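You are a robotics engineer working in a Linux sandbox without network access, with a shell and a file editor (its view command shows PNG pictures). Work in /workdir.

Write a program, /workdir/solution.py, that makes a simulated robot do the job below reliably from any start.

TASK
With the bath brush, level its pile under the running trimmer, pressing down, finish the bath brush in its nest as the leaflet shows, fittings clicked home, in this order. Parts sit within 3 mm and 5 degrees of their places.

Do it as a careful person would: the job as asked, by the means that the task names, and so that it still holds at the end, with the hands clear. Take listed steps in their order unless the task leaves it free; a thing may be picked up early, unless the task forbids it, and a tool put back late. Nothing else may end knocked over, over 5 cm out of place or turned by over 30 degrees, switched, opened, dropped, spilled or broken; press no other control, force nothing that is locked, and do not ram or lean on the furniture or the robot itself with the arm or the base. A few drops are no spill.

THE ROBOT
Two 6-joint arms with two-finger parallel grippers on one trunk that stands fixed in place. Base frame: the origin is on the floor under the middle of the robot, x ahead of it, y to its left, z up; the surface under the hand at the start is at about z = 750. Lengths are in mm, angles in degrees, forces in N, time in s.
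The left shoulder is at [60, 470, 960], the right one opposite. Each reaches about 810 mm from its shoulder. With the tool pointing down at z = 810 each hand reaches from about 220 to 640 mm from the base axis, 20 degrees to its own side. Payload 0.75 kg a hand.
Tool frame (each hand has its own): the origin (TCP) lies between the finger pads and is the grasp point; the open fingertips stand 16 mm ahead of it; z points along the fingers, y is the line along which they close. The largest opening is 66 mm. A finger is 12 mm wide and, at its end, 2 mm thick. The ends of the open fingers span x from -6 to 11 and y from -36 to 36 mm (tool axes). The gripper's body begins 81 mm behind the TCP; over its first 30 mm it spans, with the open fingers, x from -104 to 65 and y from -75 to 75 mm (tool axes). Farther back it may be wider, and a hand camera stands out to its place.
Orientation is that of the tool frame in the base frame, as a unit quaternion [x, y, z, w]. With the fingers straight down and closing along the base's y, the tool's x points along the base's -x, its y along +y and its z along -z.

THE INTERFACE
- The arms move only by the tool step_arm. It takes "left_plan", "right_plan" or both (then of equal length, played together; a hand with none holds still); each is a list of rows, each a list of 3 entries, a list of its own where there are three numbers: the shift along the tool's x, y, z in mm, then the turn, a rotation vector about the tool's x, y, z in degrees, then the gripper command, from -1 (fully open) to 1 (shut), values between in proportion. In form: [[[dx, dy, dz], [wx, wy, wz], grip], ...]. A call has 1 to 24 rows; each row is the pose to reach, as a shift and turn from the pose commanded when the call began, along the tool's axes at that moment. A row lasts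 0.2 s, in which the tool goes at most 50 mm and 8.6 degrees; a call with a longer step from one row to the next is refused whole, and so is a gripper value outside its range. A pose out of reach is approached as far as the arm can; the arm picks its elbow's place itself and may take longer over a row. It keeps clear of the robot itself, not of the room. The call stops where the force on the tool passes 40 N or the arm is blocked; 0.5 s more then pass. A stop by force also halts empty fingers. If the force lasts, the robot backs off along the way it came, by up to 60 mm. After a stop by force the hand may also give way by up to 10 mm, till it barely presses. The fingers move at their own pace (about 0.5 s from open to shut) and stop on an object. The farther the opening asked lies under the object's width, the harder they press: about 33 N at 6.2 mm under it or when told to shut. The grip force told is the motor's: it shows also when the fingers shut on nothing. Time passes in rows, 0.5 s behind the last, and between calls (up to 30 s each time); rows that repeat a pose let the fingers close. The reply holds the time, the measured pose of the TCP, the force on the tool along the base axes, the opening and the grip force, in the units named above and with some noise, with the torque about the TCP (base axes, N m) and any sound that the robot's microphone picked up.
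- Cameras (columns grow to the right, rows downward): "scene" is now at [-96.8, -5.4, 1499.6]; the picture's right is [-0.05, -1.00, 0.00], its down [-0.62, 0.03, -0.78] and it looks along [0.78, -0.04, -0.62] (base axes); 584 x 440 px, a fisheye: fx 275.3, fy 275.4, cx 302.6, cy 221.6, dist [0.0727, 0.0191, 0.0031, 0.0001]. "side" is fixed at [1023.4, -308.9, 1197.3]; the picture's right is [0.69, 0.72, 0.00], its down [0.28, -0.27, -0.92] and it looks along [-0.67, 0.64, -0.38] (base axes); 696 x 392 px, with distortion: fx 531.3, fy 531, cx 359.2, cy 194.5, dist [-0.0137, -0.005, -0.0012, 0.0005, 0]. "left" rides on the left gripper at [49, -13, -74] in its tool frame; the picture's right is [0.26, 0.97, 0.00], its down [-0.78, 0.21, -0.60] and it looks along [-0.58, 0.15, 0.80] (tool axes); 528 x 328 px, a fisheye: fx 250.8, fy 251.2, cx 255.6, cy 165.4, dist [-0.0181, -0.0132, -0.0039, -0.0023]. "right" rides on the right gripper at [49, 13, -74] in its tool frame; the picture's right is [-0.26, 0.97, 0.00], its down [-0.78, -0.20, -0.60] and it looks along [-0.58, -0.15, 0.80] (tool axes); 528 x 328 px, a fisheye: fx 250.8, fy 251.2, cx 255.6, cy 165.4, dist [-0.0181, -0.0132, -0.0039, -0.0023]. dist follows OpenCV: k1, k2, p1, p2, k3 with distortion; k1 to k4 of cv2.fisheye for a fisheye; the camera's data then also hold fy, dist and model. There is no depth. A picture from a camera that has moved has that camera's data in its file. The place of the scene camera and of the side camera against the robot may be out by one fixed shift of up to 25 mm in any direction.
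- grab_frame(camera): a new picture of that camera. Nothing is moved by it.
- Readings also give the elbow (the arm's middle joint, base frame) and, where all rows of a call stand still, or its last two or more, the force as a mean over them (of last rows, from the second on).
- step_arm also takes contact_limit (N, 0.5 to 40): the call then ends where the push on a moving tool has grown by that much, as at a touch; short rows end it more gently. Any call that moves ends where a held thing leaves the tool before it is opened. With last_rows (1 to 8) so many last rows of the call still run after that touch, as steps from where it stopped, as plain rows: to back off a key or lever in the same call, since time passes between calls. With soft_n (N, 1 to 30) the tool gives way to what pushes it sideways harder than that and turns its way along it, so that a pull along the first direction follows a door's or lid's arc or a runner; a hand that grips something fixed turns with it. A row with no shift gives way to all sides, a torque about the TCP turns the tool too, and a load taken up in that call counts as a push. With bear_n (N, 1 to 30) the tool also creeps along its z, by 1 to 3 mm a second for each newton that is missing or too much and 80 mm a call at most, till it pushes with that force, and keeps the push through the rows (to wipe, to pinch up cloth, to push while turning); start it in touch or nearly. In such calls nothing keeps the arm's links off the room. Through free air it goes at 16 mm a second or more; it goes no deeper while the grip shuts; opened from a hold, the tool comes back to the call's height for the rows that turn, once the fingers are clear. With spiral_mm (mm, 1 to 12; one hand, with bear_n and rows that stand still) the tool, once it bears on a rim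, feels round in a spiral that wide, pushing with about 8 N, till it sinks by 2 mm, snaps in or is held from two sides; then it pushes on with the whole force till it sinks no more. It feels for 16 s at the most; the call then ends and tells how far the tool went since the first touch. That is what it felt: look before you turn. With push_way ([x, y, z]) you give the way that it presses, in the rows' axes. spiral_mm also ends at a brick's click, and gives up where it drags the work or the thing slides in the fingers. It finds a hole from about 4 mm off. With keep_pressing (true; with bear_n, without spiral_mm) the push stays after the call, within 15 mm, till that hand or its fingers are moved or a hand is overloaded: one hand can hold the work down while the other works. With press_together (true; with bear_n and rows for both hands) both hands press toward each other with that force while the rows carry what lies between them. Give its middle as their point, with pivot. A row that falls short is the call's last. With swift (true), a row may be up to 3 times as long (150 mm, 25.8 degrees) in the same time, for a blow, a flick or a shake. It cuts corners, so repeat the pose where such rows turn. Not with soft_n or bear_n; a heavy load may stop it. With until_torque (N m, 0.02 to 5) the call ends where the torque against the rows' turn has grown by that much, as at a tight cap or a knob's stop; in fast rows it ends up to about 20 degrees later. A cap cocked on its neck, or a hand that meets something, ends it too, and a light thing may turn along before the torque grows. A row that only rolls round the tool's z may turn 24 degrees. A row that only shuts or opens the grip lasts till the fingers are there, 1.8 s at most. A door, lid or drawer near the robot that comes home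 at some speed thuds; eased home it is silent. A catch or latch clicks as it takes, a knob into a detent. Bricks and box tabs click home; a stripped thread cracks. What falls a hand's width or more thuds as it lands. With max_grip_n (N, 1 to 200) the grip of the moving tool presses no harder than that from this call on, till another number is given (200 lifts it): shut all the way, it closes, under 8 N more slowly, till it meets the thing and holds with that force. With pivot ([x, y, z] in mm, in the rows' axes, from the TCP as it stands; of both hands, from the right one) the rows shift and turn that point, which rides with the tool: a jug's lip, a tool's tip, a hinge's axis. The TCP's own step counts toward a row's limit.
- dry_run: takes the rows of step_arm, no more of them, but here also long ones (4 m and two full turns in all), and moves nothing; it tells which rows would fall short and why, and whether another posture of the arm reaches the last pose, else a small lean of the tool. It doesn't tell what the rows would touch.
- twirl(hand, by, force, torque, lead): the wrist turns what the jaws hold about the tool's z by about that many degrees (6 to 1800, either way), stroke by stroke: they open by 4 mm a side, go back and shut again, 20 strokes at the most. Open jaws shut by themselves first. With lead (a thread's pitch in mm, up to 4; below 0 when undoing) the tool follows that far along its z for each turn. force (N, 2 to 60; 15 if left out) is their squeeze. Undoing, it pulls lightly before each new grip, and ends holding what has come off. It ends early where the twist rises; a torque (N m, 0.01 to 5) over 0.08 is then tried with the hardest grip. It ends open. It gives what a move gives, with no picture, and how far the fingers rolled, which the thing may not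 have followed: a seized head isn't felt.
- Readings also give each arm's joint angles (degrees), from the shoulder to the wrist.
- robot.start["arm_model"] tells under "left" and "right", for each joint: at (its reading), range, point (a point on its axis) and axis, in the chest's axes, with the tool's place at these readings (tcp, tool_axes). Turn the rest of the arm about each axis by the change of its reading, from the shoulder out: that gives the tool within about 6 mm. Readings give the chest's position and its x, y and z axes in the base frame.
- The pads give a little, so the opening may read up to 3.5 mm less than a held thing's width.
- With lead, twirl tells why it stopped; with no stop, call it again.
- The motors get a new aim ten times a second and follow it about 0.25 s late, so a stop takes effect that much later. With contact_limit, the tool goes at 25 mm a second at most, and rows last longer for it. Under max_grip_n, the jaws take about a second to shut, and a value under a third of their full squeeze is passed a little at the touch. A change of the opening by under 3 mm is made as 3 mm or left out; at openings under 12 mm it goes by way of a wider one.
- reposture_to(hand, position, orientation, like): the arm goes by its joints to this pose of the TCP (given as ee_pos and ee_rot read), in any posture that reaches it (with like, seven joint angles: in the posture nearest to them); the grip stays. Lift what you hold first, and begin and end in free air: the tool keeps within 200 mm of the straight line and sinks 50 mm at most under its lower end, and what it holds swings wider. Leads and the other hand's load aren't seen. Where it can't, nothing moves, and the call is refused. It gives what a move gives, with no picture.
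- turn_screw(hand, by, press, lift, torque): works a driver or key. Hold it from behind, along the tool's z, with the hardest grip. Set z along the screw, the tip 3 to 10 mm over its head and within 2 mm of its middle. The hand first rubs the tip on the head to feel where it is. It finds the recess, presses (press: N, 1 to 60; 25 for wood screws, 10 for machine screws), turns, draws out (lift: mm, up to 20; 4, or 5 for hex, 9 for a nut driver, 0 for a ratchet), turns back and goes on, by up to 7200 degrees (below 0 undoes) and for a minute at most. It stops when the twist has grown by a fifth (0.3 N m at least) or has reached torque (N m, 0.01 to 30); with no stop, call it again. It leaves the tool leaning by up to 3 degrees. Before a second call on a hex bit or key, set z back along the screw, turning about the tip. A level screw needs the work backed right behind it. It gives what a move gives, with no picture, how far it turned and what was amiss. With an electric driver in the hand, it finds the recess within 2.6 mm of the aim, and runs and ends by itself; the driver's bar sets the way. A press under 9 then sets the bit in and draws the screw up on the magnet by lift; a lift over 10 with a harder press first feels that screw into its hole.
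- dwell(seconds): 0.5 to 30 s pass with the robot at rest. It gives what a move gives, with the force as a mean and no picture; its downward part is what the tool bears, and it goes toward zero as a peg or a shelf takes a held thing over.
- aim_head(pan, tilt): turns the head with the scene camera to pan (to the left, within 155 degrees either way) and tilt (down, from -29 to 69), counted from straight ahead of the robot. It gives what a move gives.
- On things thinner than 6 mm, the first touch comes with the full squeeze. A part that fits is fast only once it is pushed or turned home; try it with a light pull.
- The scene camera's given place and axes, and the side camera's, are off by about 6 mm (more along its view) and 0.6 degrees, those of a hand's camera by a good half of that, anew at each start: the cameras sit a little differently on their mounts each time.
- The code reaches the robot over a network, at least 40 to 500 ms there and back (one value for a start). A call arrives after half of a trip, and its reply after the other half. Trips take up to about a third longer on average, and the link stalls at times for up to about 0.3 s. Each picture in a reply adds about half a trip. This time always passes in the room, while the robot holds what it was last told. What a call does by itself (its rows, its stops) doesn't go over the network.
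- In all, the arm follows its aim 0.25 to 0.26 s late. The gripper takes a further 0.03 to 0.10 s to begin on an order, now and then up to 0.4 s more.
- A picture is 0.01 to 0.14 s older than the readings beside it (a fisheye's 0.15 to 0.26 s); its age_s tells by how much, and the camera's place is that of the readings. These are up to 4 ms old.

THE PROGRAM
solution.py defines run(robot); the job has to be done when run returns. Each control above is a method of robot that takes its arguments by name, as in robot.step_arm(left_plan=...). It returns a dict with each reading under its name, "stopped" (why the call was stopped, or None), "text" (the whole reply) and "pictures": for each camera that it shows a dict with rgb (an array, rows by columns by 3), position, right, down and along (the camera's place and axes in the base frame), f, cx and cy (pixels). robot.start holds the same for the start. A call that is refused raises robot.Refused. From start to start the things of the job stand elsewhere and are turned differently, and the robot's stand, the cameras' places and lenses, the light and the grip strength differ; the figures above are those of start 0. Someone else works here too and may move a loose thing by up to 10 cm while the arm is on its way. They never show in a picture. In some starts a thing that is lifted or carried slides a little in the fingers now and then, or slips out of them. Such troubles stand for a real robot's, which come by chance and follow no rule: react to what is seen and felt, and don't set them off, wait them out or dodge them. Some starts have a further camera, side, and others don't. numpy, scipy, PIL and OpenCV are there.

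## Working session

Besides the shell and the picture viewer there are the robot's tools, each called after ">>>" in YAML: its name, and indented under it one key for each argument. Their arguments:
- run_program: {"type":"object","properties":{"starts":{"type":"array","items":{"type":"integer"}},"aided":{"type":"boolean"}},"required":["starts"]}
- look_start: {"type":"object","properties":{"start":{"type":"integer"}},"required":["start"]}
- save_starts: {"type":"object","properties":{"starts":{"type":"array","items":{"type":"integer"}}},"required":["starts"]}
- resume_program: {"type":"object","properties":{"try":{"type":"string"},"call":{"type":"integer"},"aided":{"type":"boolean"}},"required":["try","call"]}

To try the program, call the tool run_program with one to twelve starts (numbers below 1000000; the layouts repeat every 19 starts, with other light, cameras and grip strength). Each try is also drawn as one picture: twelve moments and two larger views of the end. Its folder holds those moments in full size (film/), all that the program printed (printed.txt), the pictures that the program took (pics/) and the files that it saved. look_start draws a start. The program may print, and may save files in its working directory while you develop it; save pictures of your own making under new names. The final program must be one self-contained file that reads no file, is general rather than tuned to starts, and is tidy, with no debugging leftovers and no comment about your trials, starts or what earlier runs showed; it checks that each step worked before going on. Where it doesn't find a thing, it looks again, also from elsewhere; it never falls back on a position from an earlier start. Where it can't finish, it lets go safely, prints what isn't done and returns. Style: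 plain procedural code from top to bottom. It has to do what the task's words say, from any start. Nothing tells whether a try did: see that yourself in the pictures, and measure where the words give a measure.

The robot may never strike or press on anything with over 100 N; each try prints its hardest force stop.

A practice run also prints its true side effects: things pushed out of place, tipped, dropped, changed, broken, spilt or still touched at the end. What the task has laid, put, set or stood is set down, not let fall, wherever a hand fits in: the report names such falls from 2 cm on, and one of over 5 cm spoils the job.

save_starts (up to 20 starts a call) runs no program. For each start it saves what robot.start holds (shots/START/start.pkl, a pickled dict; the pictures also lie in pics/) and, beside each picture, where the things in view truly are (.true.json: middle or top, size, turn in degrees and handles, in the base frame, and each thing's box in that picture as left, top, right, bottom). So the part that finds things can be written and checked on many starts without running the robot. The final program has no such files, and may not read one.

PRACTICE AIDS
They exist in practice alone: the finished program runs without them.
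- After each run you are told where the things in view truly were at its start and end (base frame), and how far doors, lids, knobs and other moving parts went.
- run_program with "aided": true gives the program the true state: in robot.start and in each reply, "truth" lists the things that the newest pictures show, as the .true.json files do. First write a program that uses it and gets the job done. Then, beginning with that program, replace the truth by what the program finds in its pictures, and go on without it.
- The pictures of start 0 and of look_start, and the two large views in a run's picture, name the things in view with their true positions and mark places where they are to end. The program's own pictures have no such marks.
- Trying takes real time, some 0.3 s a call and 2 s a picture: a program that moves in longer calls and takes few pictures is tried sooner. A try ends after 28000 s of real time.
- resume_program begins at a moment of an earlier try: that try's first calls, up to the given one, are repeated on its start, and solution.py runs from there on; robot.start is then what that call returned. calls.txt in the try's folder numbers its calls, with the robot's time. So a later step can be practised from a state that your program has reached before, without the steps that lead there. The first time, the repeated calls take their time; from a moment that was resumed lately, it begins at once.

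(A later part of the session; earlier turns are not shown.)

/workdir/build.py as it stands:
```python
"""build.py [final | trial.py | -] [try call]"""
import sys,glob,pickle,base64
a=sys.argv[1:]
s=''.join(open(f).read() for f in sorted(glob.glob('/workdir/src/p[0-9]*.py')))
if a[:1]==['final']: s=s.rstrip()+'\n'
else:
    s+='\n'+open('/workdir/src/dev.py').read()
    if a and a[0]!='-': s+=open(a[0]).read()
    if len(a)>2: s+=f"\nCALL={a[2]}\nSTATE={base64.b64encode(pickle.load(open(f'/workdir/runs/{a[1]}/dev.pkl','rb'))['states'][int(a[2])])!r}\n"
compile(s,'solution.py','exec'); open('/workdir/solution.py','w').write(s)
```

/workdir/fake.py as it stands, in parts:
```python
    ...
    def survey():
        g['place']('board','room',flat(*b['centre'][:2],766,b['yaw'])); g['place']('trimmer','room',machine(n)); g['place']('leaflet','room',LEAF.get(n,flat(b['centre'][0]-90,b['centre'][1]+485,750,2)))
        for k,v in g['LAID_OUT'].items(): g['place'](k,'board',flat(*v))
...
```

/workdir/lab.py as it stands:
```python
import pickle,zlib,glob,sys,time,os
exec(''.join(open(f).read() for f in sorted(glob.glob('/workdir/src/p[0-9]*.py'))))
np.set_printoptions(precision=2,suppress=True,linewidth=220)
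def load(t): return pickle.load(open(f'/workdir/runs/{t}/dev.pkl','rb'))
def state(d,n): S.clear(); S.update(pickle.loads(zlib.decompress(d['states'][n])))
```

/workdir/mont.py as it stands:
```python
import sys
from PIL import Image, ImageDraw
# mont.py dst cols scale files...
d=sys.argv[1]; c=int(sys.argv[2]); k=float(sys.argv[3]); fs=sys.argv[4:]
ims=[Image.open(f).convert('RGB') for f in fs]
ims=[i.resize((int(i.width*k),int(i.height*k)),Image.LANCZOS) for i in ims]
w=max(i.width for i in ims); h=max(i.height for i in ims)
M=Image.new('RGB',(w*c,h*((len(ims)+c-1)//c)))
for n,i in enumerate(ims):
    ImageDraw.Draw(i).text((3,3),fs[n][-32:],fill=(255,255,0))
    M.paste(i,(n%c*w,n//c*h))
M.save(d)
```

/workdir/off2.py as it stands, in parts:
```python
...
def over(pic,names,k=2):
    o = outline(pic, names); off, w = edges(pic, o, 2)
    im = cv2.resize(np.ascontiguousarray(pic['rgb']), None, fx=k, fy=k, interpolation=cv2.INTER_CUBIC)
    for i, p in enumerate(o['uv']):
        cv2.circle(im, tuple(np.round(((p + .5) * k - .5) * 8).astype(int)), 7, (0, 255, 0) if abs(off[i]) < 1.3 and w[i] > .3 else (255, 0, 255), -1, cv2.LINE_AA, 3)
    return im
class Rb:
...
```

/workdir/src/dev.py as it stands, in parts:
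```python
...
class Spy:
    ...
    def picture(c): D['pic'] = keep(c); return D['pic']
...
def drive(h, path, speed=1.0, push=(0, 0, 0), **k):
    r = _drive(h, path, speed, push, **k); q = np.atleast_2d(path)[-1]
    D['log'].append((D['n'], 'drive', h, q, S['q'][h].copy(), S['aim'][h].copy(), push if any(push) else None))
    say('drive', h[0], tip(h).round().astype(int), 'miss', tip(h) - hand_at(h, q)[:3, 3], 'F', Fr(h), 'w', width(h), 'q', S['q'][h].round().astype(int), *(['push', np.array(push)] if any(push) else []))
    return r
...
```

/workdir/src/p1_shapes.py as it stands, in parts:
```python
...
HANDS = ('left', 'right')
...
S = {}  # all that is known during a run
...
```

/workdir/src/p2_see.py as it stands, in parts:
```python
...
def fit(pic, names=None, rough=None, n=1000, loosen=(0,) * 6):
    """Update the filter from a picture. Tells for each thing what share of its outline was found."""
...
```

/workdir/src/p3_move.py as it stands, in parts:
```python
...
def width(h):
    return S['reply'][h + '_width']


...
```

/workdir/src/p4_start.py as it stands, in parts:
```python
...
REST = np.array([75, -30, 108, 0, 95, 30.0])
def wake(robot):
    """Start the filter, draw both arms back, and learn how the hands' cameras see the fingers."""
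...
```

View /tmp/m.png

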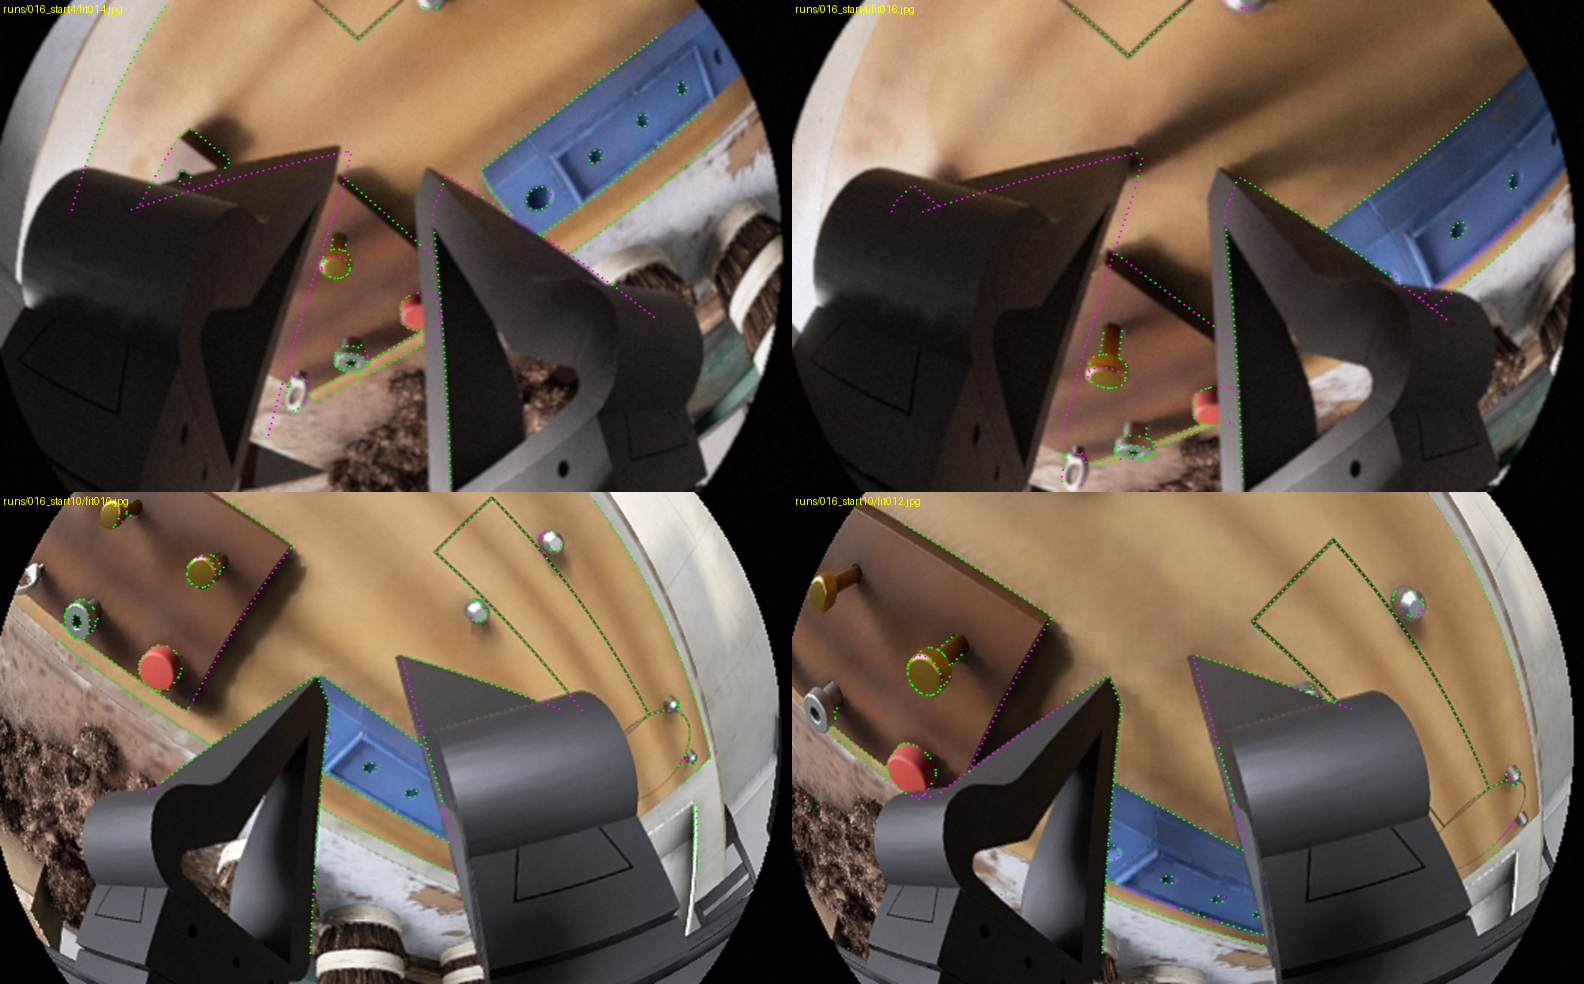

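```bash
cd /workdir && ls runs/016_start10/film; python mont.py /tmp/m.png 3 1.0 runs/016_start4/pics/001_left.png runs/016_start4/pics/004_left.png runs/016_start4/pics/006_right.png runs/016_start4/pics/010_right.png runs/016_start10/pics/004_right.png runs/016_start10/pics/017_right.png
```

```text
00_0s.png
01_0s.png
02_5s.png
03_5s.png
04_9s.png
05_9s.png
06_16s.png
07_16s.png
08_21s.png
09_21s.png
10_21s.png
11_21s.png
```

View /tmp/m.png

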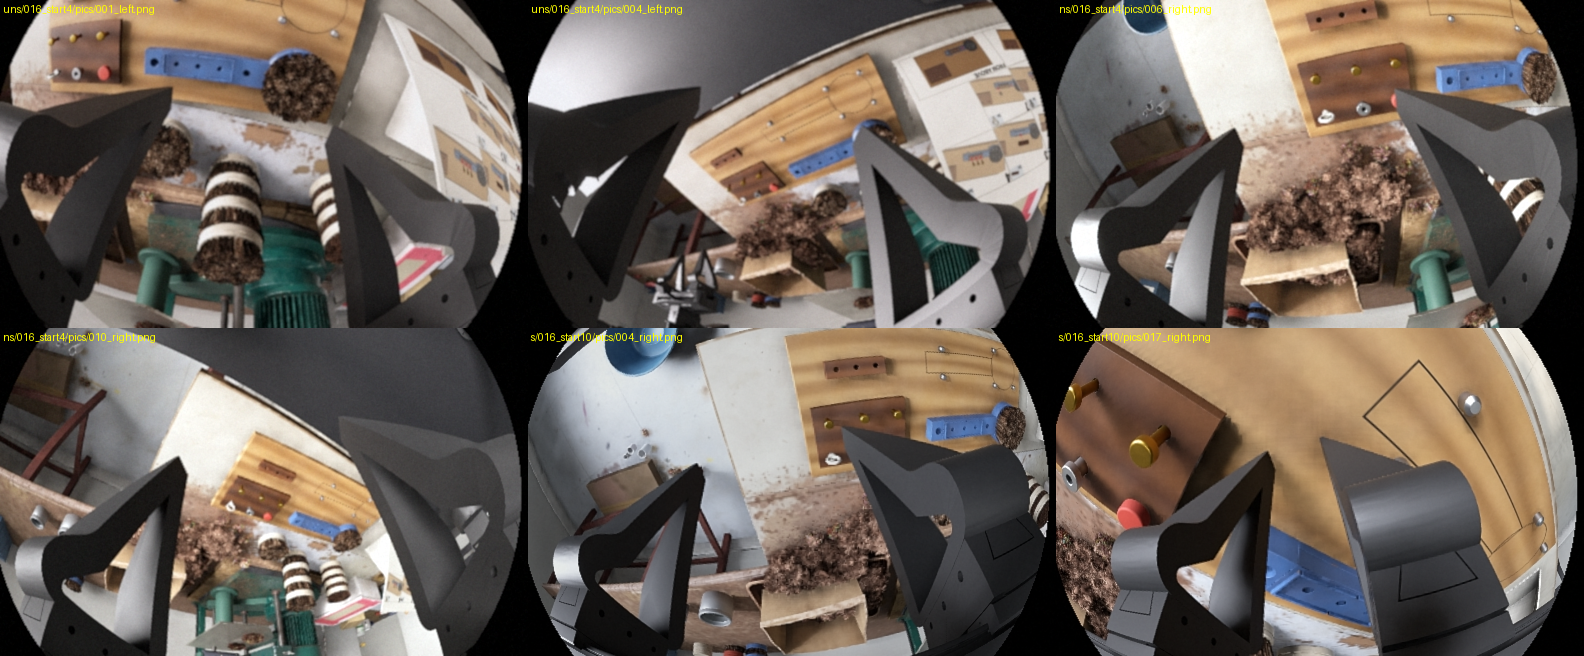

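```bash
cd /workdir && cat > /tmp/o.py <<'E'
exec(open('off2.py').read().split("if __name__")[0])
ims=[]
for t,n,h in(('016_start10',4,'right'),('016_start4',1,'left')):
    d=load(t)
    for seed in range(4):
        state(d,n-1); S['robot']=Rb(d['pics'][n]); pic=picture(h)
        if seed: S['rng']=np.random.default_rng(seed)
        F=[h+' finger -',h+' finger +']; sh=fit(pic,F,h,2000)
        print(t,n,h,width(h),np.array(list(sh.values())),S['x'][S['nodes'][h+' camera']['at']],S['x'][S['nodes'][F[0]]['at']][1].round(2),S['x'][S['nodes'][F[1]]['at']][1].round(2),pic['f'],pic['dist'])
        if seed==0: ims.append(over(pic,F,2))
Image.fromarray(np.vstack(ims)).save('/tmp/o1.png')
E
python /tmp/o.py
```

```text
016_start10 4 right 66.0 [0.77 0.84] [ 3.38 -0.38 -3.83 -0.1   0.31 -0.23] -0.13 0.03 250.8 [-0.0181, -0.0132, -0.0039, -0.0023]
016_start10 4 right 66.0 [0.77 0.86] [ 3.37 -0.38 -3.77 -0.1   0.31 -0.24] -0.12 0.01 250.8 [-0.0181, -0.0132, -0.0039, -0.0023]
016_start10 4 right 66.0 [0.77 0.84] [ 3.38 -0.38 -3.8  -0.1   0.31 -0.23] -0.13 0.03 250.8 [-0.0181, -0.0132, -0.0039, -0.0023]
016_start10 4 right 66.0 [0.77 0.86] [ 3.37 -0.38 -3.77 -0.1   0.31 -0.24] -0.12 0.01 250.8 [-0.0181, -0.0132, -0.0039, -0.0023]
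016_start4 1 left 65.9 [0.69 0.89] [ 3.    3.47  1.57 -0.09  0.05  0.19] -0.03 -0.08 250.8 [-0.0181, -0.0132, -0.0039, -0.0023]
016_start4 1 left 65.9 [0.69 0.89] [ 3.    3.48  1.57 -0.09  0.06  0.19] -0.04 -0.08 250.8 [-0.0181, -0.0132, -0.0039, -0.0023]
016_start4 1 left 65.9 [0.69 0.89] [ 3.    3.47  1.57 -0.09  0.05  0.19] -0.03 -0.08 250.8 [-0.0181, -0.0132, -0.0039, -0.0023]
016_start4 1 left 65.9 [0.69 0.89] [ 3.    3.47  1.57 -0.09  0.06  0.19] -0.03 -0.08 250.8 [-0.0181, -0.0132, -0.0039, -0.0023]
```

View /tmp/o1.png

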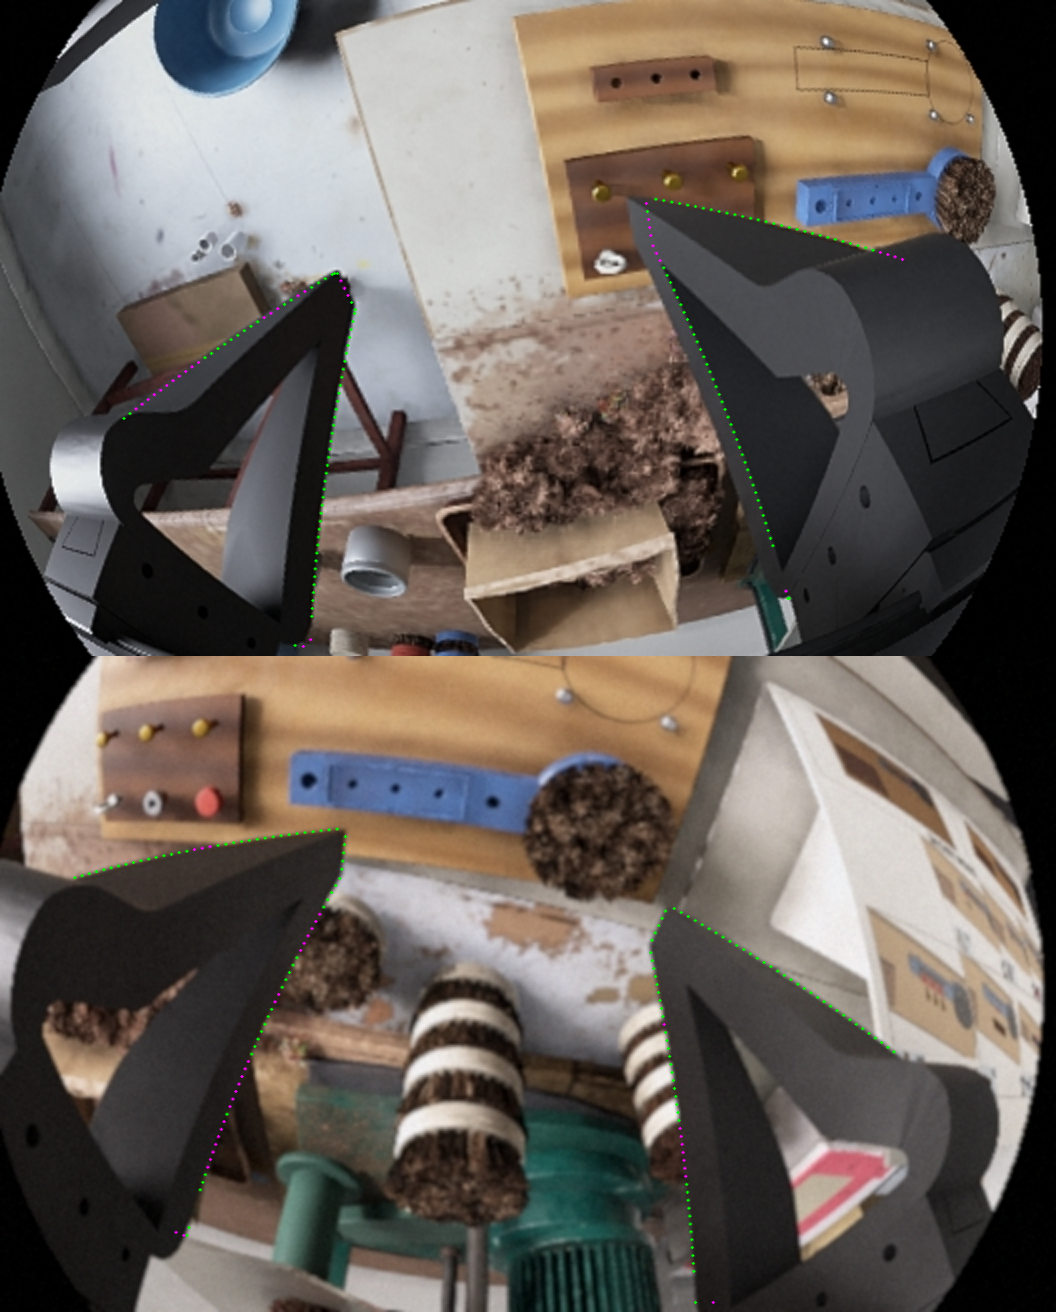

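```bash
cd /workdir && cat > x4.py <<'E'
def trial(robot):
    global see_fingers
    def see_fingers(h,e): picture(h); return True
    wake(robot)
    for h in HANDS:
        picture(h)
        for p in (65,35,5,-25):
            drive(h,[REST+(0,0,0,0,p-95,0)]); picture(h)
        drive(h,[REST])
    survey()
E
python build.py x4.py
```

```text
(no output)
```

>>> run_program:
  starts: [4,10,100,101,102,103,104,105,106,107,108,109]
  aided: true

```text
start 4: the program ran to its end; ended at 37 s after 28 calls; force stops 0; side effects: none; picture: runs/017_start4/film.png
truly, at the start (base frame, mm): bath brush middle [407.0, 192.0, 789.0], turned -86.0 degrees; work board middle [362.0, 100.0, 762.0], turned -86.0 degrees; wooden grip middle [317.0, -48.0, 771.0], turned -86.0 degrees; brass rivet middle [383.0, 7.0, 780.0], turned -86.0 degrees; brass rivet middle [387.0, -43.0, 780.0], turned -86.0 degrees; brass rivet middle [391.0, -93.0, 780.0], turned -86.0 degrees; red thumb pad middle [438.0, 11.0, 776.0], turned -86.0 degrees; steel eyelet middle [442.0, -39.0, 777.0], turned -86.0 degrees; white hanging loop middle [446.0, -89.0, 784.0], turned -86.0 degrees; rough brush middle [596.0, 231.0, 911.0], turned 60.0 degrees; rough brush middle [594.0, 230.0, 865.0], turned 10.0 degrees; rough brush middle [592.0, 229.0, 819.0], turned -40.0 degrees; rough brush middle [550.0, 110.0, 773.0], turned 1.0 degrees; fibre wad middle [533.0, -62.0, 754.0]; rough brush middle [589.0, 228.0, 773.0], turned -90.0 degrees; fibre wad middle [543.0, -13.0, 754.0]
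truly, at the end (base frame, mm): bath brush middle [407.0, 192.0, 789.0], turned -86.0 degrees; work board middle [362.0, 100.0, 762.0], turned -86.0 degrees; wooden grip middle [317.0, -48.0, 771.0], turned -86.0 degrees; brass rivet middle [383.0, 7.0, 780.0], turned -86.0 degrees; brass rivet middle [387.0, -43.0, 780.0], turned -86.0 degrees; brass rivet middle [391.0, -93.0, 780.0], turned -86.0 degrees; red thumb pad middle [438.0, 11.0, 776.0], turned -86.0 degrees; steel eyelet middle [442.0, -39.0, 777.0], turned -86.0 degrees; white hanging loop middle [446.0, -89.0, 784.0], turned -86.0 degrees

start 10: the program ran to its end; ended at 35 s after 28 calls; force stops 0; side effects: none; picture: runs/017_start10/film.png
truly, at the start (base frame, mm): bath brush middle [444.0, 102.0, 789.0], turned -89.0 degrees; work board middle [394.0, 13.0, 762.0], turned -89.0 degrees; wooden grip middle [340.0, -133.0, 771.0], turned -89.0 degrees; brass rivet middle [410.0, -82.0, 780.0], turned -89.0 degrees; brass rivet middle [410.0, -132.0, 780.0], turned -89.0 degrees; brass rivet middle [411.0, -182.0, 780.0], turned -89.0 degrees; red thumb pad middle [465.0, -81.0, 776.0], turned -89.0 degrees; steel eyelet middle [465.0, -131.0, 777.0], turned -89.0 degrees; white hanging loop middle [466.0, -181.0, 784.0], turned -89.0 degrees; rough brush middle [646.0, 181.0, 911.0], turned 60.0 degrees; rough brush middle [644.0, 180.0, 865.0], turned 10.0 degrees; rough brush middle [610.0, 56.0, 773.0], turned -11.0 degrees; rough brush middle [642.0, 179.0, 819.0], turned -40.0 degrees; fibre wad middle [583.0, -112.0, 754.0]; rough brush middle [639.0, 178.0, 773.0], turned -90.0 degrees; fibre wad middle [593.0, -63.0, 754.0]
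truly, at the end (base frame, mm): bath brush middle [444.0, 102.0, 789.0], turned -89.0 degrees; work board middle [394.0, 13.0, 762.0], turned -89.0 degrees; wooden grip middle [340.0, -133.0, 771.0], turned -89.0 degrees; brass rivet middle [410.0, -82.0, 780.0], turned -89.0 degrees; brass rivet middle [410.0, -132.0, 780.0], turned -89.0 degrees; brass rivet middle [411.0, -182.0, 780.0], turned -89.0 degrees; red thumb pad middle [465.0, -81.0, 776.0], turned -89.0 degrees; steel eyelet middle [465.0, -131.0, 777.0], turned -89.0 degrees; white hanging loop middle [466.0, -181.0, 784.0], turned -89.0 degrees

start 100: the program ran to its end; ended at 39 s after 28 calls; force stops 0; side effects: none; picture: runs/017_start100/film.png
truly, at the start (base frame, mm): bath brush middle [447.0, 31.0, 789.0], turned -89.0 degrees; work board middle [397.0, -58.0, 762.0], turned -89.0 degrees; wooden grip middle [345.0, -204.0, 771.0], turned -89.0 degrees; brass rivet middle [414.0, -153.0, 780.0], turned -89.0 degrees; brass rivet middle [415.0, -203.0, 780.0], turned -89.0 degrees; brass rivet middle [416.0, -253.0, 780.0], turned -89.0 degrees; red thumb pad middle [469.0, -151.0, 776.0], turned -89.0 degrees; steel eyelet middle [470.0, -201.0, 777.0], turned -89.0 degrees; white hanging loop middle [471.0, -252.0, 784.0], turned -89.0 degrees; fibre wad middle [653.0, -281.0, 757.0]; rough brush middle [646.0, 131.0, 911.0], turned 60.0 degrees; matted fibre clump middle [700.0, -348.0, 773.0], turned -90.0 degrees; fibre wad middle [643.0, -236.0, 756.0]; rough brush middle [602.0, 8.0, 773.0], turned 2.0 degrees; rough brush middle [644.0, 130.0, 865.0], turned 10.0 degrees; matted fibre clump middle [695.0, -297.0, 766.0], turned -90.0 degrees
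truly, at the end (base frame, mm): bath brush middle [447.0, 31.0, 789.0], turned -89.0 degrees; work board middle [397.0, -58.0, 762.0], turned -89.0 degrees; wooden grip middle [345.0, -204.0, 771.0], turned -89.0 degrees; brass rivet middle [414.0, -153.0, 780.0], turned -89.0 degrees; brass rivet middle [415.0, -203.0, 780.0], turned -89.0 degrees; brass rivet middle [416.0, -253.0, 780.0], turned -89.0 degrees; red thumb pad middle [469.0, -151.0, 776.0], turned -89.0 degrees; steel eyelet middle [470.0, -201.0, 777.0], turned -89.0 degrees; white hanging loop middle [471.0, -252.0, 784.0], turned -89.0 degrees; bath brush leaflet middle [399.0, 469.0, 883.0], turned -84.0 degrees

start 101: the program ran to its end; ended at 37 s after 28 calls; force stops 0; side effects: none; picture: runs/017_start101/film.png
truly, at the start (base frame, mm): bath brush middle [445.0, 157.0, 789.0], turned -89.0 degrees; work board middle [394.0, 68.0, 762.0], turned -89.0 degrees; wooden grip middle [341.0, -77.0, 771.0], turned -89.0 degrees; brass rivet middle [410.0, -27.0, 780.0], turned -89.0 degrees; brass rivet middle [411.0, -77.0, 780.0], turned -89.0 degrees; brass rivet middle [411.0, -127.0, 780.0], turned -89.0 degrees; red thumb pad middle [465.0, -26.0, 776.0], turned -89.0 degrees; steel eyelet middle [466.0, -76.0, 777.0], turned -89.0 degrees; white hanging loop middle [466.0, -126.0, 784.0], turned -89.0 degrees; rough brush middle [646.0, 231.0, 911.0], turned 60.0 degrees; rough brush middle [598.0, 105.0, 773.0], turned 0.0 degrees; fibre wad middle [583.0, -62.0, 754.0]; rough brush middle [644.0, 230.0, 865.0], turned 10.0 degrees; rough brush middle [642.0, 229.0, 819.0], turned -40.0 degrees; fibre wad middle [593.0, -13.0, 754.0]; matted fibre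 clump middle [631.0, -89.0, 757.0], turned -90.0 degrees
truly, at the end (base frame, mm): bath brush middle [445.0, 157.0, 789.0], turned -89.0 degrees; work board middle [394.0, 68.0, 762.0], turned -89.0 degrees; wooden grip middle [341.0, -77.0, 771.0], turned -89.0 degrees; brass rivet middle [410.0, -27.0, 780.0], turned -89.0 degrees; brass rivet middle [411.0, -77.0, 780.0], turned -89.0 degrees; brass rivet middle [411.0, -127.0, 780.0], turned -89.0 degrees; red thumb pad middle [465.0, -26.0, 776.0], turned -89.0 degrees; steel eyelet middle [466.0, -76.0, 777.0], turned -89.0 degrees; white hanging loop middle [466.0, -126.0, 784.0], turned -89.0 degrees

start 102: the program ran to its end; ended at 39 s after 28 calls; force stops 0; side effects: none; picture: runs/017_start102/film.png
truly, at the start (base frame, mm): bath brush middle [453.0, 113.0, 789.0], turned -92.0 degrees; work board middle [398.0, 27.0, 762.0], turned -92.0 degrees; wooden grip middle [339.0, -117.0, 771.0], turned -92.0 degrees; brass rivet middle [410.0, -69.0, 780.0], turned -92.0 degrees; brass rivet middle [409.0, -119.0, 780.0], turned -92.0 degrees; brass rivet middle [407.0, -169.0, 780.0], turned -92.0 degrees; red thumb pad middle [465.0, -71.0, 776.0], turned -92.0 degrees; steel eyelet middle [464.0, -121.0, 777.0], turned -92.0 degrees; white hanging loop middle [462.0, -171.0, 784.0], turned -92.0 degrees; rough brush middle [646.0, 181.0, 911.0], turned 60.0 degrees; rough brush middle [644.0, 180.0, 865.0], turned 10.0 degrees; fibre wad middle [583.0, -112.0, 754.0]; rough brush middle [583.0, 55.0, 773.0], turned 3.0 degrees; rough brush middle [642.0, 179.0, 819.0], turned -40.0 degrees; fibre wad middle [593.0, -63.0, 754.0]; matted fibre clump middle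 [631.0, -139.0, 757.0], turned -90.0 degrees
truly, at the end (base frame, mm): bath brush middle [453.0, 113.0, 789.0], turned -92.0 degrees; work board middle [398.0, 27.0, 762.0], turned -92.0 degrees; wooden grip middle [339.0, -117.0, 771.0], turned -92.0 degrees; brass rivet middle [410.0, -69.0, 780.0], turned -92.0 degrees; brass rivet middle [409.0, -119.0, 780.0], turned -92.0 degrees; brass rivet middle [407.0, -169.0, 780.0], turned -92.0 degrees; red thumb pad middle [465.0, -71.0, 776.0], turned -92.0 degrees; steel eyelet middle [464.0, -121.0, 777.0], turned -92.0 degrees; white hanging loop middle [462.0, -171.0, 784.0], turned -92.0 degrees

start 103: the program ran to its end; ended at 39 s after 28 calls; force stops 0; side effects: none; picture: runs/017_start103/film.png
truly, at the start (base frame, mm): bath brush middle [402.0, 135.0, 789.0], turned -88.0 degrees; work board middle [354.0, 45.0, 762.0], turned -88.0 degrees; wooden grip middle [304.0, -102.0, 771.0], turned -88.0 degrees; brass rivet middle [372.0, -50.0, 780.0], turned -88.0 degrees; brass rivet middle [374.0, -100.0, 780.0], turned -88.0 degrees; brass rivet middle [376.0, -150.0, 780.0], turned -88.0 degrees; red thumb pad middle [427.0, -48.0, 776.0], turned -88.0 degrees; steel eyelet middle [429.0, -98.0, 777.0], turned -88.0 degrees; white hanging loop middle [431.0, -148.0, 784.0], turned -88.0 degrees; rough brush middle [596.0, 231.0, 911.0], turned 60.0 degrees; rough brush middle [594.0, 230.0, 865.0], turned 10.0 degrees; fibre wad middle [533.0, -62.0, 754.0]; fibre wad middle [593.0, -136.0, 756.0]; fibre wad middle [603.0, -181.0, 757.0]; rough brush middle [592.0, 229.0, 819.0], turned -40.0 degrees; matted fibre clump middle [581.0, -89.0, 757.0], turned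 -90.0 degrees
truly, at the end (base frame, mm): bath brush middle [402.0, 135.0, 789.0], turned -88.0 degrees; work board middle [354.0, 45.0, 762.0], turned -88.0 degrees; wooden grip middle [304.0, -102.0, 771.0], turned -88.0 degrees; brass rivet middle [372.0, -50.0, 780.0], turned -88.0 degrees; brass rivet middle [374.0, -100.0, 780.0], turned -88.0 degrees; brass rivet middle [376.0, -150.0, 780.0], turned -88.0 degrees; red thumb pad middle [427.0, -48.0, 776.0], turned -88.0 degrees; steel eyelet middle [429.0, -98.0, 777.0], turned -88.0 degrees; white hanging loop middle [431.0, -148.0, 784.0], turned -88.0 degrees

start 104: the program ran to its end; ended at 35 s after 28 calls; force stops 0; side effects: none; picture: runs/017_start104/film.png
truly, at the start (base frame, mm): bath brush middle [371.0, 226.0, 789.0], turned -91.0 degrees; work board middle [318.0, 139.0, 762.0], turned -91.0 degrees; wooden grip middle [261.0, -5.0, 771.0], turned -91.0 degrees; brass rivet middle [332.0, 44.0, 780.0], turned -91.0 degrees; brass rivet middle [331.0, -6.0, 780.0], turned -91.0 degrees; brass rivet middle [330.0, -56.0, 780.0], turned -91.0 degrees; red thumb pad middle [387.0, 43.0, 776.0], turned -91.0 degrees; steel eyelet middle [386.0, -7.0, 777.0], turned -91.0 degrees; white hanging loop middle [385.0, -58.0, 784.0], turned -91.0 degrees; rough brush middle [546.0, 281.0, 911.0], turned 60.0 degrees; rough brush middle [544.0, 280.0, 865.0], turned 10.0 degrees; rough brush middle [542.0, 279.0, 819.0], turned -40.0 degrees; trimmed brush middle [537.0, 466.0, 869.0], turned 21.0 degrees; trimmed brush middle [536.0, 465.0, 835.0], turned -16.0 degrees; rough brush middle [539.0, 278.0, 773.0], turned -90.0 degrees; clamp screw middle [672.0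, 313.0, 1052.0], turned to 180.0 degrees (shut 0.0, open 180.0)
truly, at the end (base frame, mm): bath brush middle [371.0, 226.0, 789.0], turned -91.0 degrees; work board middle [318.0, 139.0, 762.0], turned -91.0 degrees; wooden grip middle [261.0, -5.0, 771.0], turned -91.0 degrees; brass rivet middle [332.0, 44.0, 780.0], turned -91.0 degrees; brass rivet middle [331.0, -6.0, 780.0], turned -91.0 degrees; brass rivet middle [330.0, -56.0, 780.0], turned -91.0 degrees; red thumb pad middle [387.0, 43.0, 776.0], turned -91.0 degrees; steel eyelet middle [386.0, -7.0, 777.0], turned -91.0 degrees; white hanging loop middle [385.0, -58.0, 784.0], turned -91.0 degrees
truly, parts that move: clamp screw turns from 0 (shut) to 180 (open) degrees: 180 at the start, 180 to 180 on the way, 180 at the end

start 105: the program ran to its end; ended at 44 s after 28 calls; force stops 0; side effects: none; picture: runs/017_start105/film.png
truly, at the start (base frame, mm): bath brush middle [444.0, 102.0, 789.0], turned -89.0 degrees; work board middle [394.0, 13.0, 762.0], turned -89.0 degrees; wooden grip middle [340.0, -133.0, 771.0], turned -89.0 degrees; brass rivet middle [410.0, -82.0, 780.0], turned -89.0 degrees; brass rivet middle [410.0, -132.0, 780.0], turned -89.0 degrees; brass rivet middle [411.0, -182.0, 780.0], turned -89.0 degrees; red thumb pad middle [465.0, -81.0, 776.0], turned -89.0 degrees; steel eyelet middle [465.0, -131.0, 777.0], turned -89.0 degrees; white hanging loop middle [466.0, -181.0, 784.0], turned -89.0 degrees; rough brush middle [646.0, 181.0, 911.0], turned 60.0 degrees; fibre wad middle [583.0, -112.0, 754.0]; rough brush middle [644.0, 180.0, 865.0], turned 10.0 degrees; rough brush middle [610.0, 56.0, 773.0], turned -11.0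 degrees; fibre wad middle [593.0, -63.0, 754.0]; rough brush middle [642.0, 179.0, 819.0], turned -40.0 degrees; matted fibre clump middle [631.0, -139.0, 757.0], turned -90.0 degrees
truly, at the end (base frame, mm): bath brush middle [444.0, 102.0, 789.0], turned -89.0 degrees; work board middle [394.0, 13.0, 762.0], turned -89.0 degrees; wooden grip middle [340.0, -133.0, 771.0], turned -89.0 degrees; brass rivet middle [410.0, -82.0, 780.0], turned -89.0 degrees; brass rivet middle [410.0, -132.0, 780.0], turned -89.0 degrees; brass rivet middle [411.0, -182.0, 780.0], turned -89.0 degrees; red thumb pad middle [465.0, -81.0, 776.0], turned -89.0 degrees; steel eyelet middle [465.0, -131.0, 777.0], turned -89.0 degrees; white hanging loop middle [466.0, -181.0, 784.0], turned -89.0 degrees

start 106: the program ran to its end; ended at 45 s after 28 calls; force stops 0; side effects: none; picture: runs/017_start106/film.png
truly, at the start (base frame, mm): bath brush middle [460.0, 183.0, 789.0], turned -93.0 degrees; work board middle [404.0, 98.0, 762.0], turned -93.0 degrees; wooden grip middle [341.0, -44.0, 771.0], turned -93.0 degrees; brass rivet middle [414.0, 2.0, 780.0], turned -93.0 degrees; brass rivet middle [411.0, -48.0, 780.0], turned -93.0 degrees; brass rivet middle [408.0, -98.0, 780.0], turned -93.0 degrees; red thumb pad middle [469.0, -1.0, 776.0], turned -93.0 degrees; steel eyelet middle [466.0, -51.0, 777.0], turned -93.0 degrees; white hanging loop middle [463.0, -101.0, 784.0], turned -93.0 degrees; fibre wad middle [583.0, -12.0, 754.0]; fibre wad middle [643.0, -86.0, 756.0]; fibre wad middle [653.0, -131.0, 757.0]; matted fibre clump middle [631.0, -39.0, 757.0], turned -90.0 degrees; fibre wad middle [593.0, 37.0, 754.0]; matted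 fibre clump middle [630.0, 17.0, 761.0], turned -90.0 degrees; matted fibre clump middle [667.0, -60.0, 759.0], turned -90.0 degrees
truly, at the end (base frame, mm): bath brush middle [460.0, 183.0, 789.0], turned -93.0 degrees; work board middle [404.0, 98.0, 762.0], turned -93.0 degrees; wooden grip middle [341.0, -44.0, 771.0], turned -93.0 degrees; brass rivet middle [414.0, 2.0, 780.0], turned -93.0 degrees; brass rivet middle [411.0, -48.0, 780.0], turned -93.0 degrees; brass rivet middle [408.0, -98.0, 780.0], turned -93.0 degrees; red thumb pad middle [469.0, -1.0, 776.0], turned -93.0 degrees; steel eyelet middle [466.0, -51.0, 777.0], turned -93.0 degrees; white hanging loop middle [463.0, -101.0, 784.0], turned -93.0 degrees

start 107: the program ran to its end; ended at 39 s after 28 calls; force stops 0; side effects: none; picture: runs/017_start107/film.png
truly, at the start (base frame, mm): bath brush middle [399.0, 120.0, 789.0], turned -91.0 degrees; work board middle [346.0, 32.0, 762.0], turned -91.0 degrees; wooden grip middle [288.0, -112.0, 771.0], turned -91.0 degrees; brass rivet middle [359.0, -63.0, 780.0], turned -91.0 degrees; brass rivet middle [358.0, -113.0, 780.0], turned -91.0 degrees; brass rivet middle [357.0, -163.0, 780.0], turned -91.0 degrees; red thumb pad middle [414.0, -64.0, 776.0], turned -91.0 degrees; steel eyelet middle [413.0, -114.0, 777.0], turned -91.0 degrees; white hanging loop middle [412.0, -164.0, 784.0], turned -91.0 degrees; rough brush middle [596.0, 231.0, 911.0], turned 60.0 degrees; rough brush middle [547.0, 104.0, 773.0], turned -5.0 degrees; rough brush middle [594.0, 230.0, 865.0], turned 10.0 degrees; rough brush middle [592.0, 229.0, 819.0], turned -40.0 degrees; fibre wad middle [543.0, -13.0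, 754.0]; fibre wad middle [581.0, 28.0, 755.0]; fibre wad middle [533.0, -62.0, 754.0]
truly, at the end (base frame, mm): bath brush middle [399.0, 120.0, 789.0], turned -91.0 degrees; work board middle [346.0, 32.0, 762.0], turned -91.0 degrees; wooden grip middle [288.0, -112.0, 771.0], turned -91.0 degrees; brass rivet middle [359.0, -63.0, 780.0], turned -91.0 degrees; brass rivet middle [358.0, -113.0, 780.0], turned -91.0 degrees; brass rivet middle [357.0, -163.0, 780.0], turned -91.0 degrees; red thumb pad middle [414.0, -64.0, 776.0], turned -91.0 degrees; steel eyelet middle [413.0, -114.0, 777.0], turned -91.0 degrees; white hanging loop middle [412.0, -164.0, 784.0], turned -91.0 degrees

start 108: the program ran to its end; ended at 43 s after 28 calls; force stops 0; side effects: none; picture: runs/017_start108/film.png
truly, at the start (base frame, mm): bath brush middle [368.0, 226.0, 789.0], turned -91.0 degrees; work board middle [315.0, 139.0, 762.0], turned -91.0 degrees; wooden grip middle [257.0, -5.0, 771.0], turned -91.0 degrees; brass rivet middle [328.0, 44.0, 780.0], turned -91.0 degrees; brass rivet middle [327.0, -6.0, 780.0], turned -91.0 degrees; brass rivet middle [326.0, -56.0, 780.0], turned -91.0 degrees; red thumb pad middle [383.0, 43.0, 776.0], turned -91.0 degrees; steel eyelet middle [382.0, -7.0, 777.0], turned -91.0 degrees; white hanging loop middle [381.0, -58.0, 784.0], turned -91.0 degrees; rough brush middle [546.0, 281.0, 911.0], turned 60.0 degrees; rough brush middle [544.0, 280.0, 865.0], turned 10.0 degrees; rough brush middle [542.0, 279.0, 819.0], turned -40.0 degrees; trimmed brush middle [537.0, 466.0, 869.0], turned 21.0 degrees; rough brush middle [539.0, 278.0, 773.0], turned -90.0 degrees; trimmed brush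 middle [536.0, 465.0, 835.0], turned -16.0 degrees; clamp screw middle [672.0, 313.0, 1052.0], turned to 180.0 degrees (shut 0.0, open 180.0)
truly, at the end (base frame, mm): bath brush middle [368.0, 226.0, 789.0], turned -91.0 degrees; work board middle [315.0, 139.0, 762.0], turned -91.0 degrees; wooden grip middle [257.0, -5.0, 771.0], turned -91.0 degrees; brass rivet middle [328.0, 44.0, 780.0], turned -91.0 degrees; brass rivet middle [327.0, -6.0, 780.0], turned -91.0 degrees; brass rivet middle [326.0, -56.0, 780.0], turned -91.0 degrees; red thumb pad middle [383.0, 43.0, 776.0], turned -91.0 degrees; steel eyelet middle [382.0, -7.0, 777.0], turned -91.0 degrees; white hanging loop middle [381.0, -58.0, 784.0], turned -91.0 degrees
truly, parts that move: clamp screw turns from 0 (shut) to 180 (open) degrees: 180 at the start, 180 to 180 on the way, 180 at the end

start 109: the program ran to its end; ended at 37 s after 28 calls; force stops 0; side effects: none; picture: runs/017_start109/film.png
truly, at the start (base frame, mm): bath brush middle [416.0, 61.0, 789.0], turned -88.0 degrees; work board middle [366.0, -29.0, 762.0], turned -88.0 degrees; wooden grip middle [315.0, -175.0, 771.0], turned -88.0 degrees; brass rivet middle [384.0, -123.0, 780.0], turned -88.0 degrees; brass rivet middle [385.0, -173.0, 780.0], turned -88.0 degrees; brass rivet middle [387.0, -223.0, 780.0], turned -88.0 degrees; red thumb pad middle [439.0, -122.0, 776.0], turned -88.0 degrees; steel eyelet middle [440.0, -172.0, 777.0], turned -88.0 degrees; white hanging loop middle [442.0, -222.0, 784.0], turned -88.0 degrees; rough brush middle [596.0, 181.0, 911.0], turned 60.0 degrees; rough brush middle [594.0, 180.0, 865.0], turned 10.0 degrees; matted fibre clump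 middle [650.0, -298.0, 773.0], turned -90.0 degrees; fibre wad middle [603.0, -231.0, 757.0]; matted fibre clump middle [676.0, -309.0, 780.0], turned -90.0 degrees; matted fibre clump middle [645.0, -247.0, 766.0], turned -90.0 degrees; rough brush middle [556.0, 57.0, 773.0], turned -2.0 degrees
truly, at the end (base frame, mm): bath brush middle [416.0, 61.0, 789.0], turned -88.0 degrees; work board middle [366.0, -29.0, 762.0], turned -88.0 degrees; wooden grip middle [315.0, -175.0, 771.0], turned -88.0 degrees; brass rivet middle [384.0, -123.0, 780.0], turned -88.0 degrees; brass rivet middle [385.0, -173.0, 780.0], turned -88.0 degrees; brass rivet middle [387.0, -223.0, 780.0], turned -88.0 degrees; red thumb pad middle [439.0, -122.0, 776.0], turned -88.0 degrees; steel eyelet middle [440.0, -172.0, 777.0], turned -88.0 degrees; white hanging loop middle [442.0, -222.0, 784.0], turned -88.0 degrees; bath brush leaflet middle [389.0, 490.0, 883.0], turned -87.0 degrees
```

```bash
cd /workdir; grep -h "seek\|TEXT\|Trace" runs/017_*/printed.txt | cut -c1-100 | awk '{print $4,$5}' | tr '\n' ';'; cat > /tmp/o.py <<'E'
exec(open('off2.py').read().split("if __name__")[0])
rows=[]
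for t in('017_start10','017_start4','017_start104'):
    d=load(t)
    for h in HANDS:
        P=[d['pics'][l[0]]['rgb'] for l in d['log'] if l[1]=='grab_frame' and l[2]['camera']==h]
        rows.append(np.hstack([cv2.resize(p,None,fx=.45,fy=.45,interpolation=cv2.INTER_AREA) for p in P+[np.uint8(np.mean(P,0))]]))
Image.fromarray(np.vstack(rows)).save('/tmp/o1.png')
E
python /tmp/o.py
```

```text
board 0.76;trimmer 0.7;leaflet 0.52;board 0.75;trimmer 0.71;leaflet 0.67;board 0.7;trimmer 0.8;leaflet 0.55;board 0.74;trimmer 0.75;leaflet 0.69;board 0.73;trimmer 0.75;leaflet 0.53;board 0.62;trimmer 0.79;leaflet 0.46;board 0.77;trimmer 0.76;leaflet 0.66;board 0.75;trimmer 0.78;leaflet 0.71;board 0.68;trimmer 0.77;leaflet 0.76;board 0.61;trimmer 0.75;leaflet 0.53;board 0.78;trimmer 0.73;leaflet 0.74;board 0.75;trimmer 0.72;leaflet 0.73;
```

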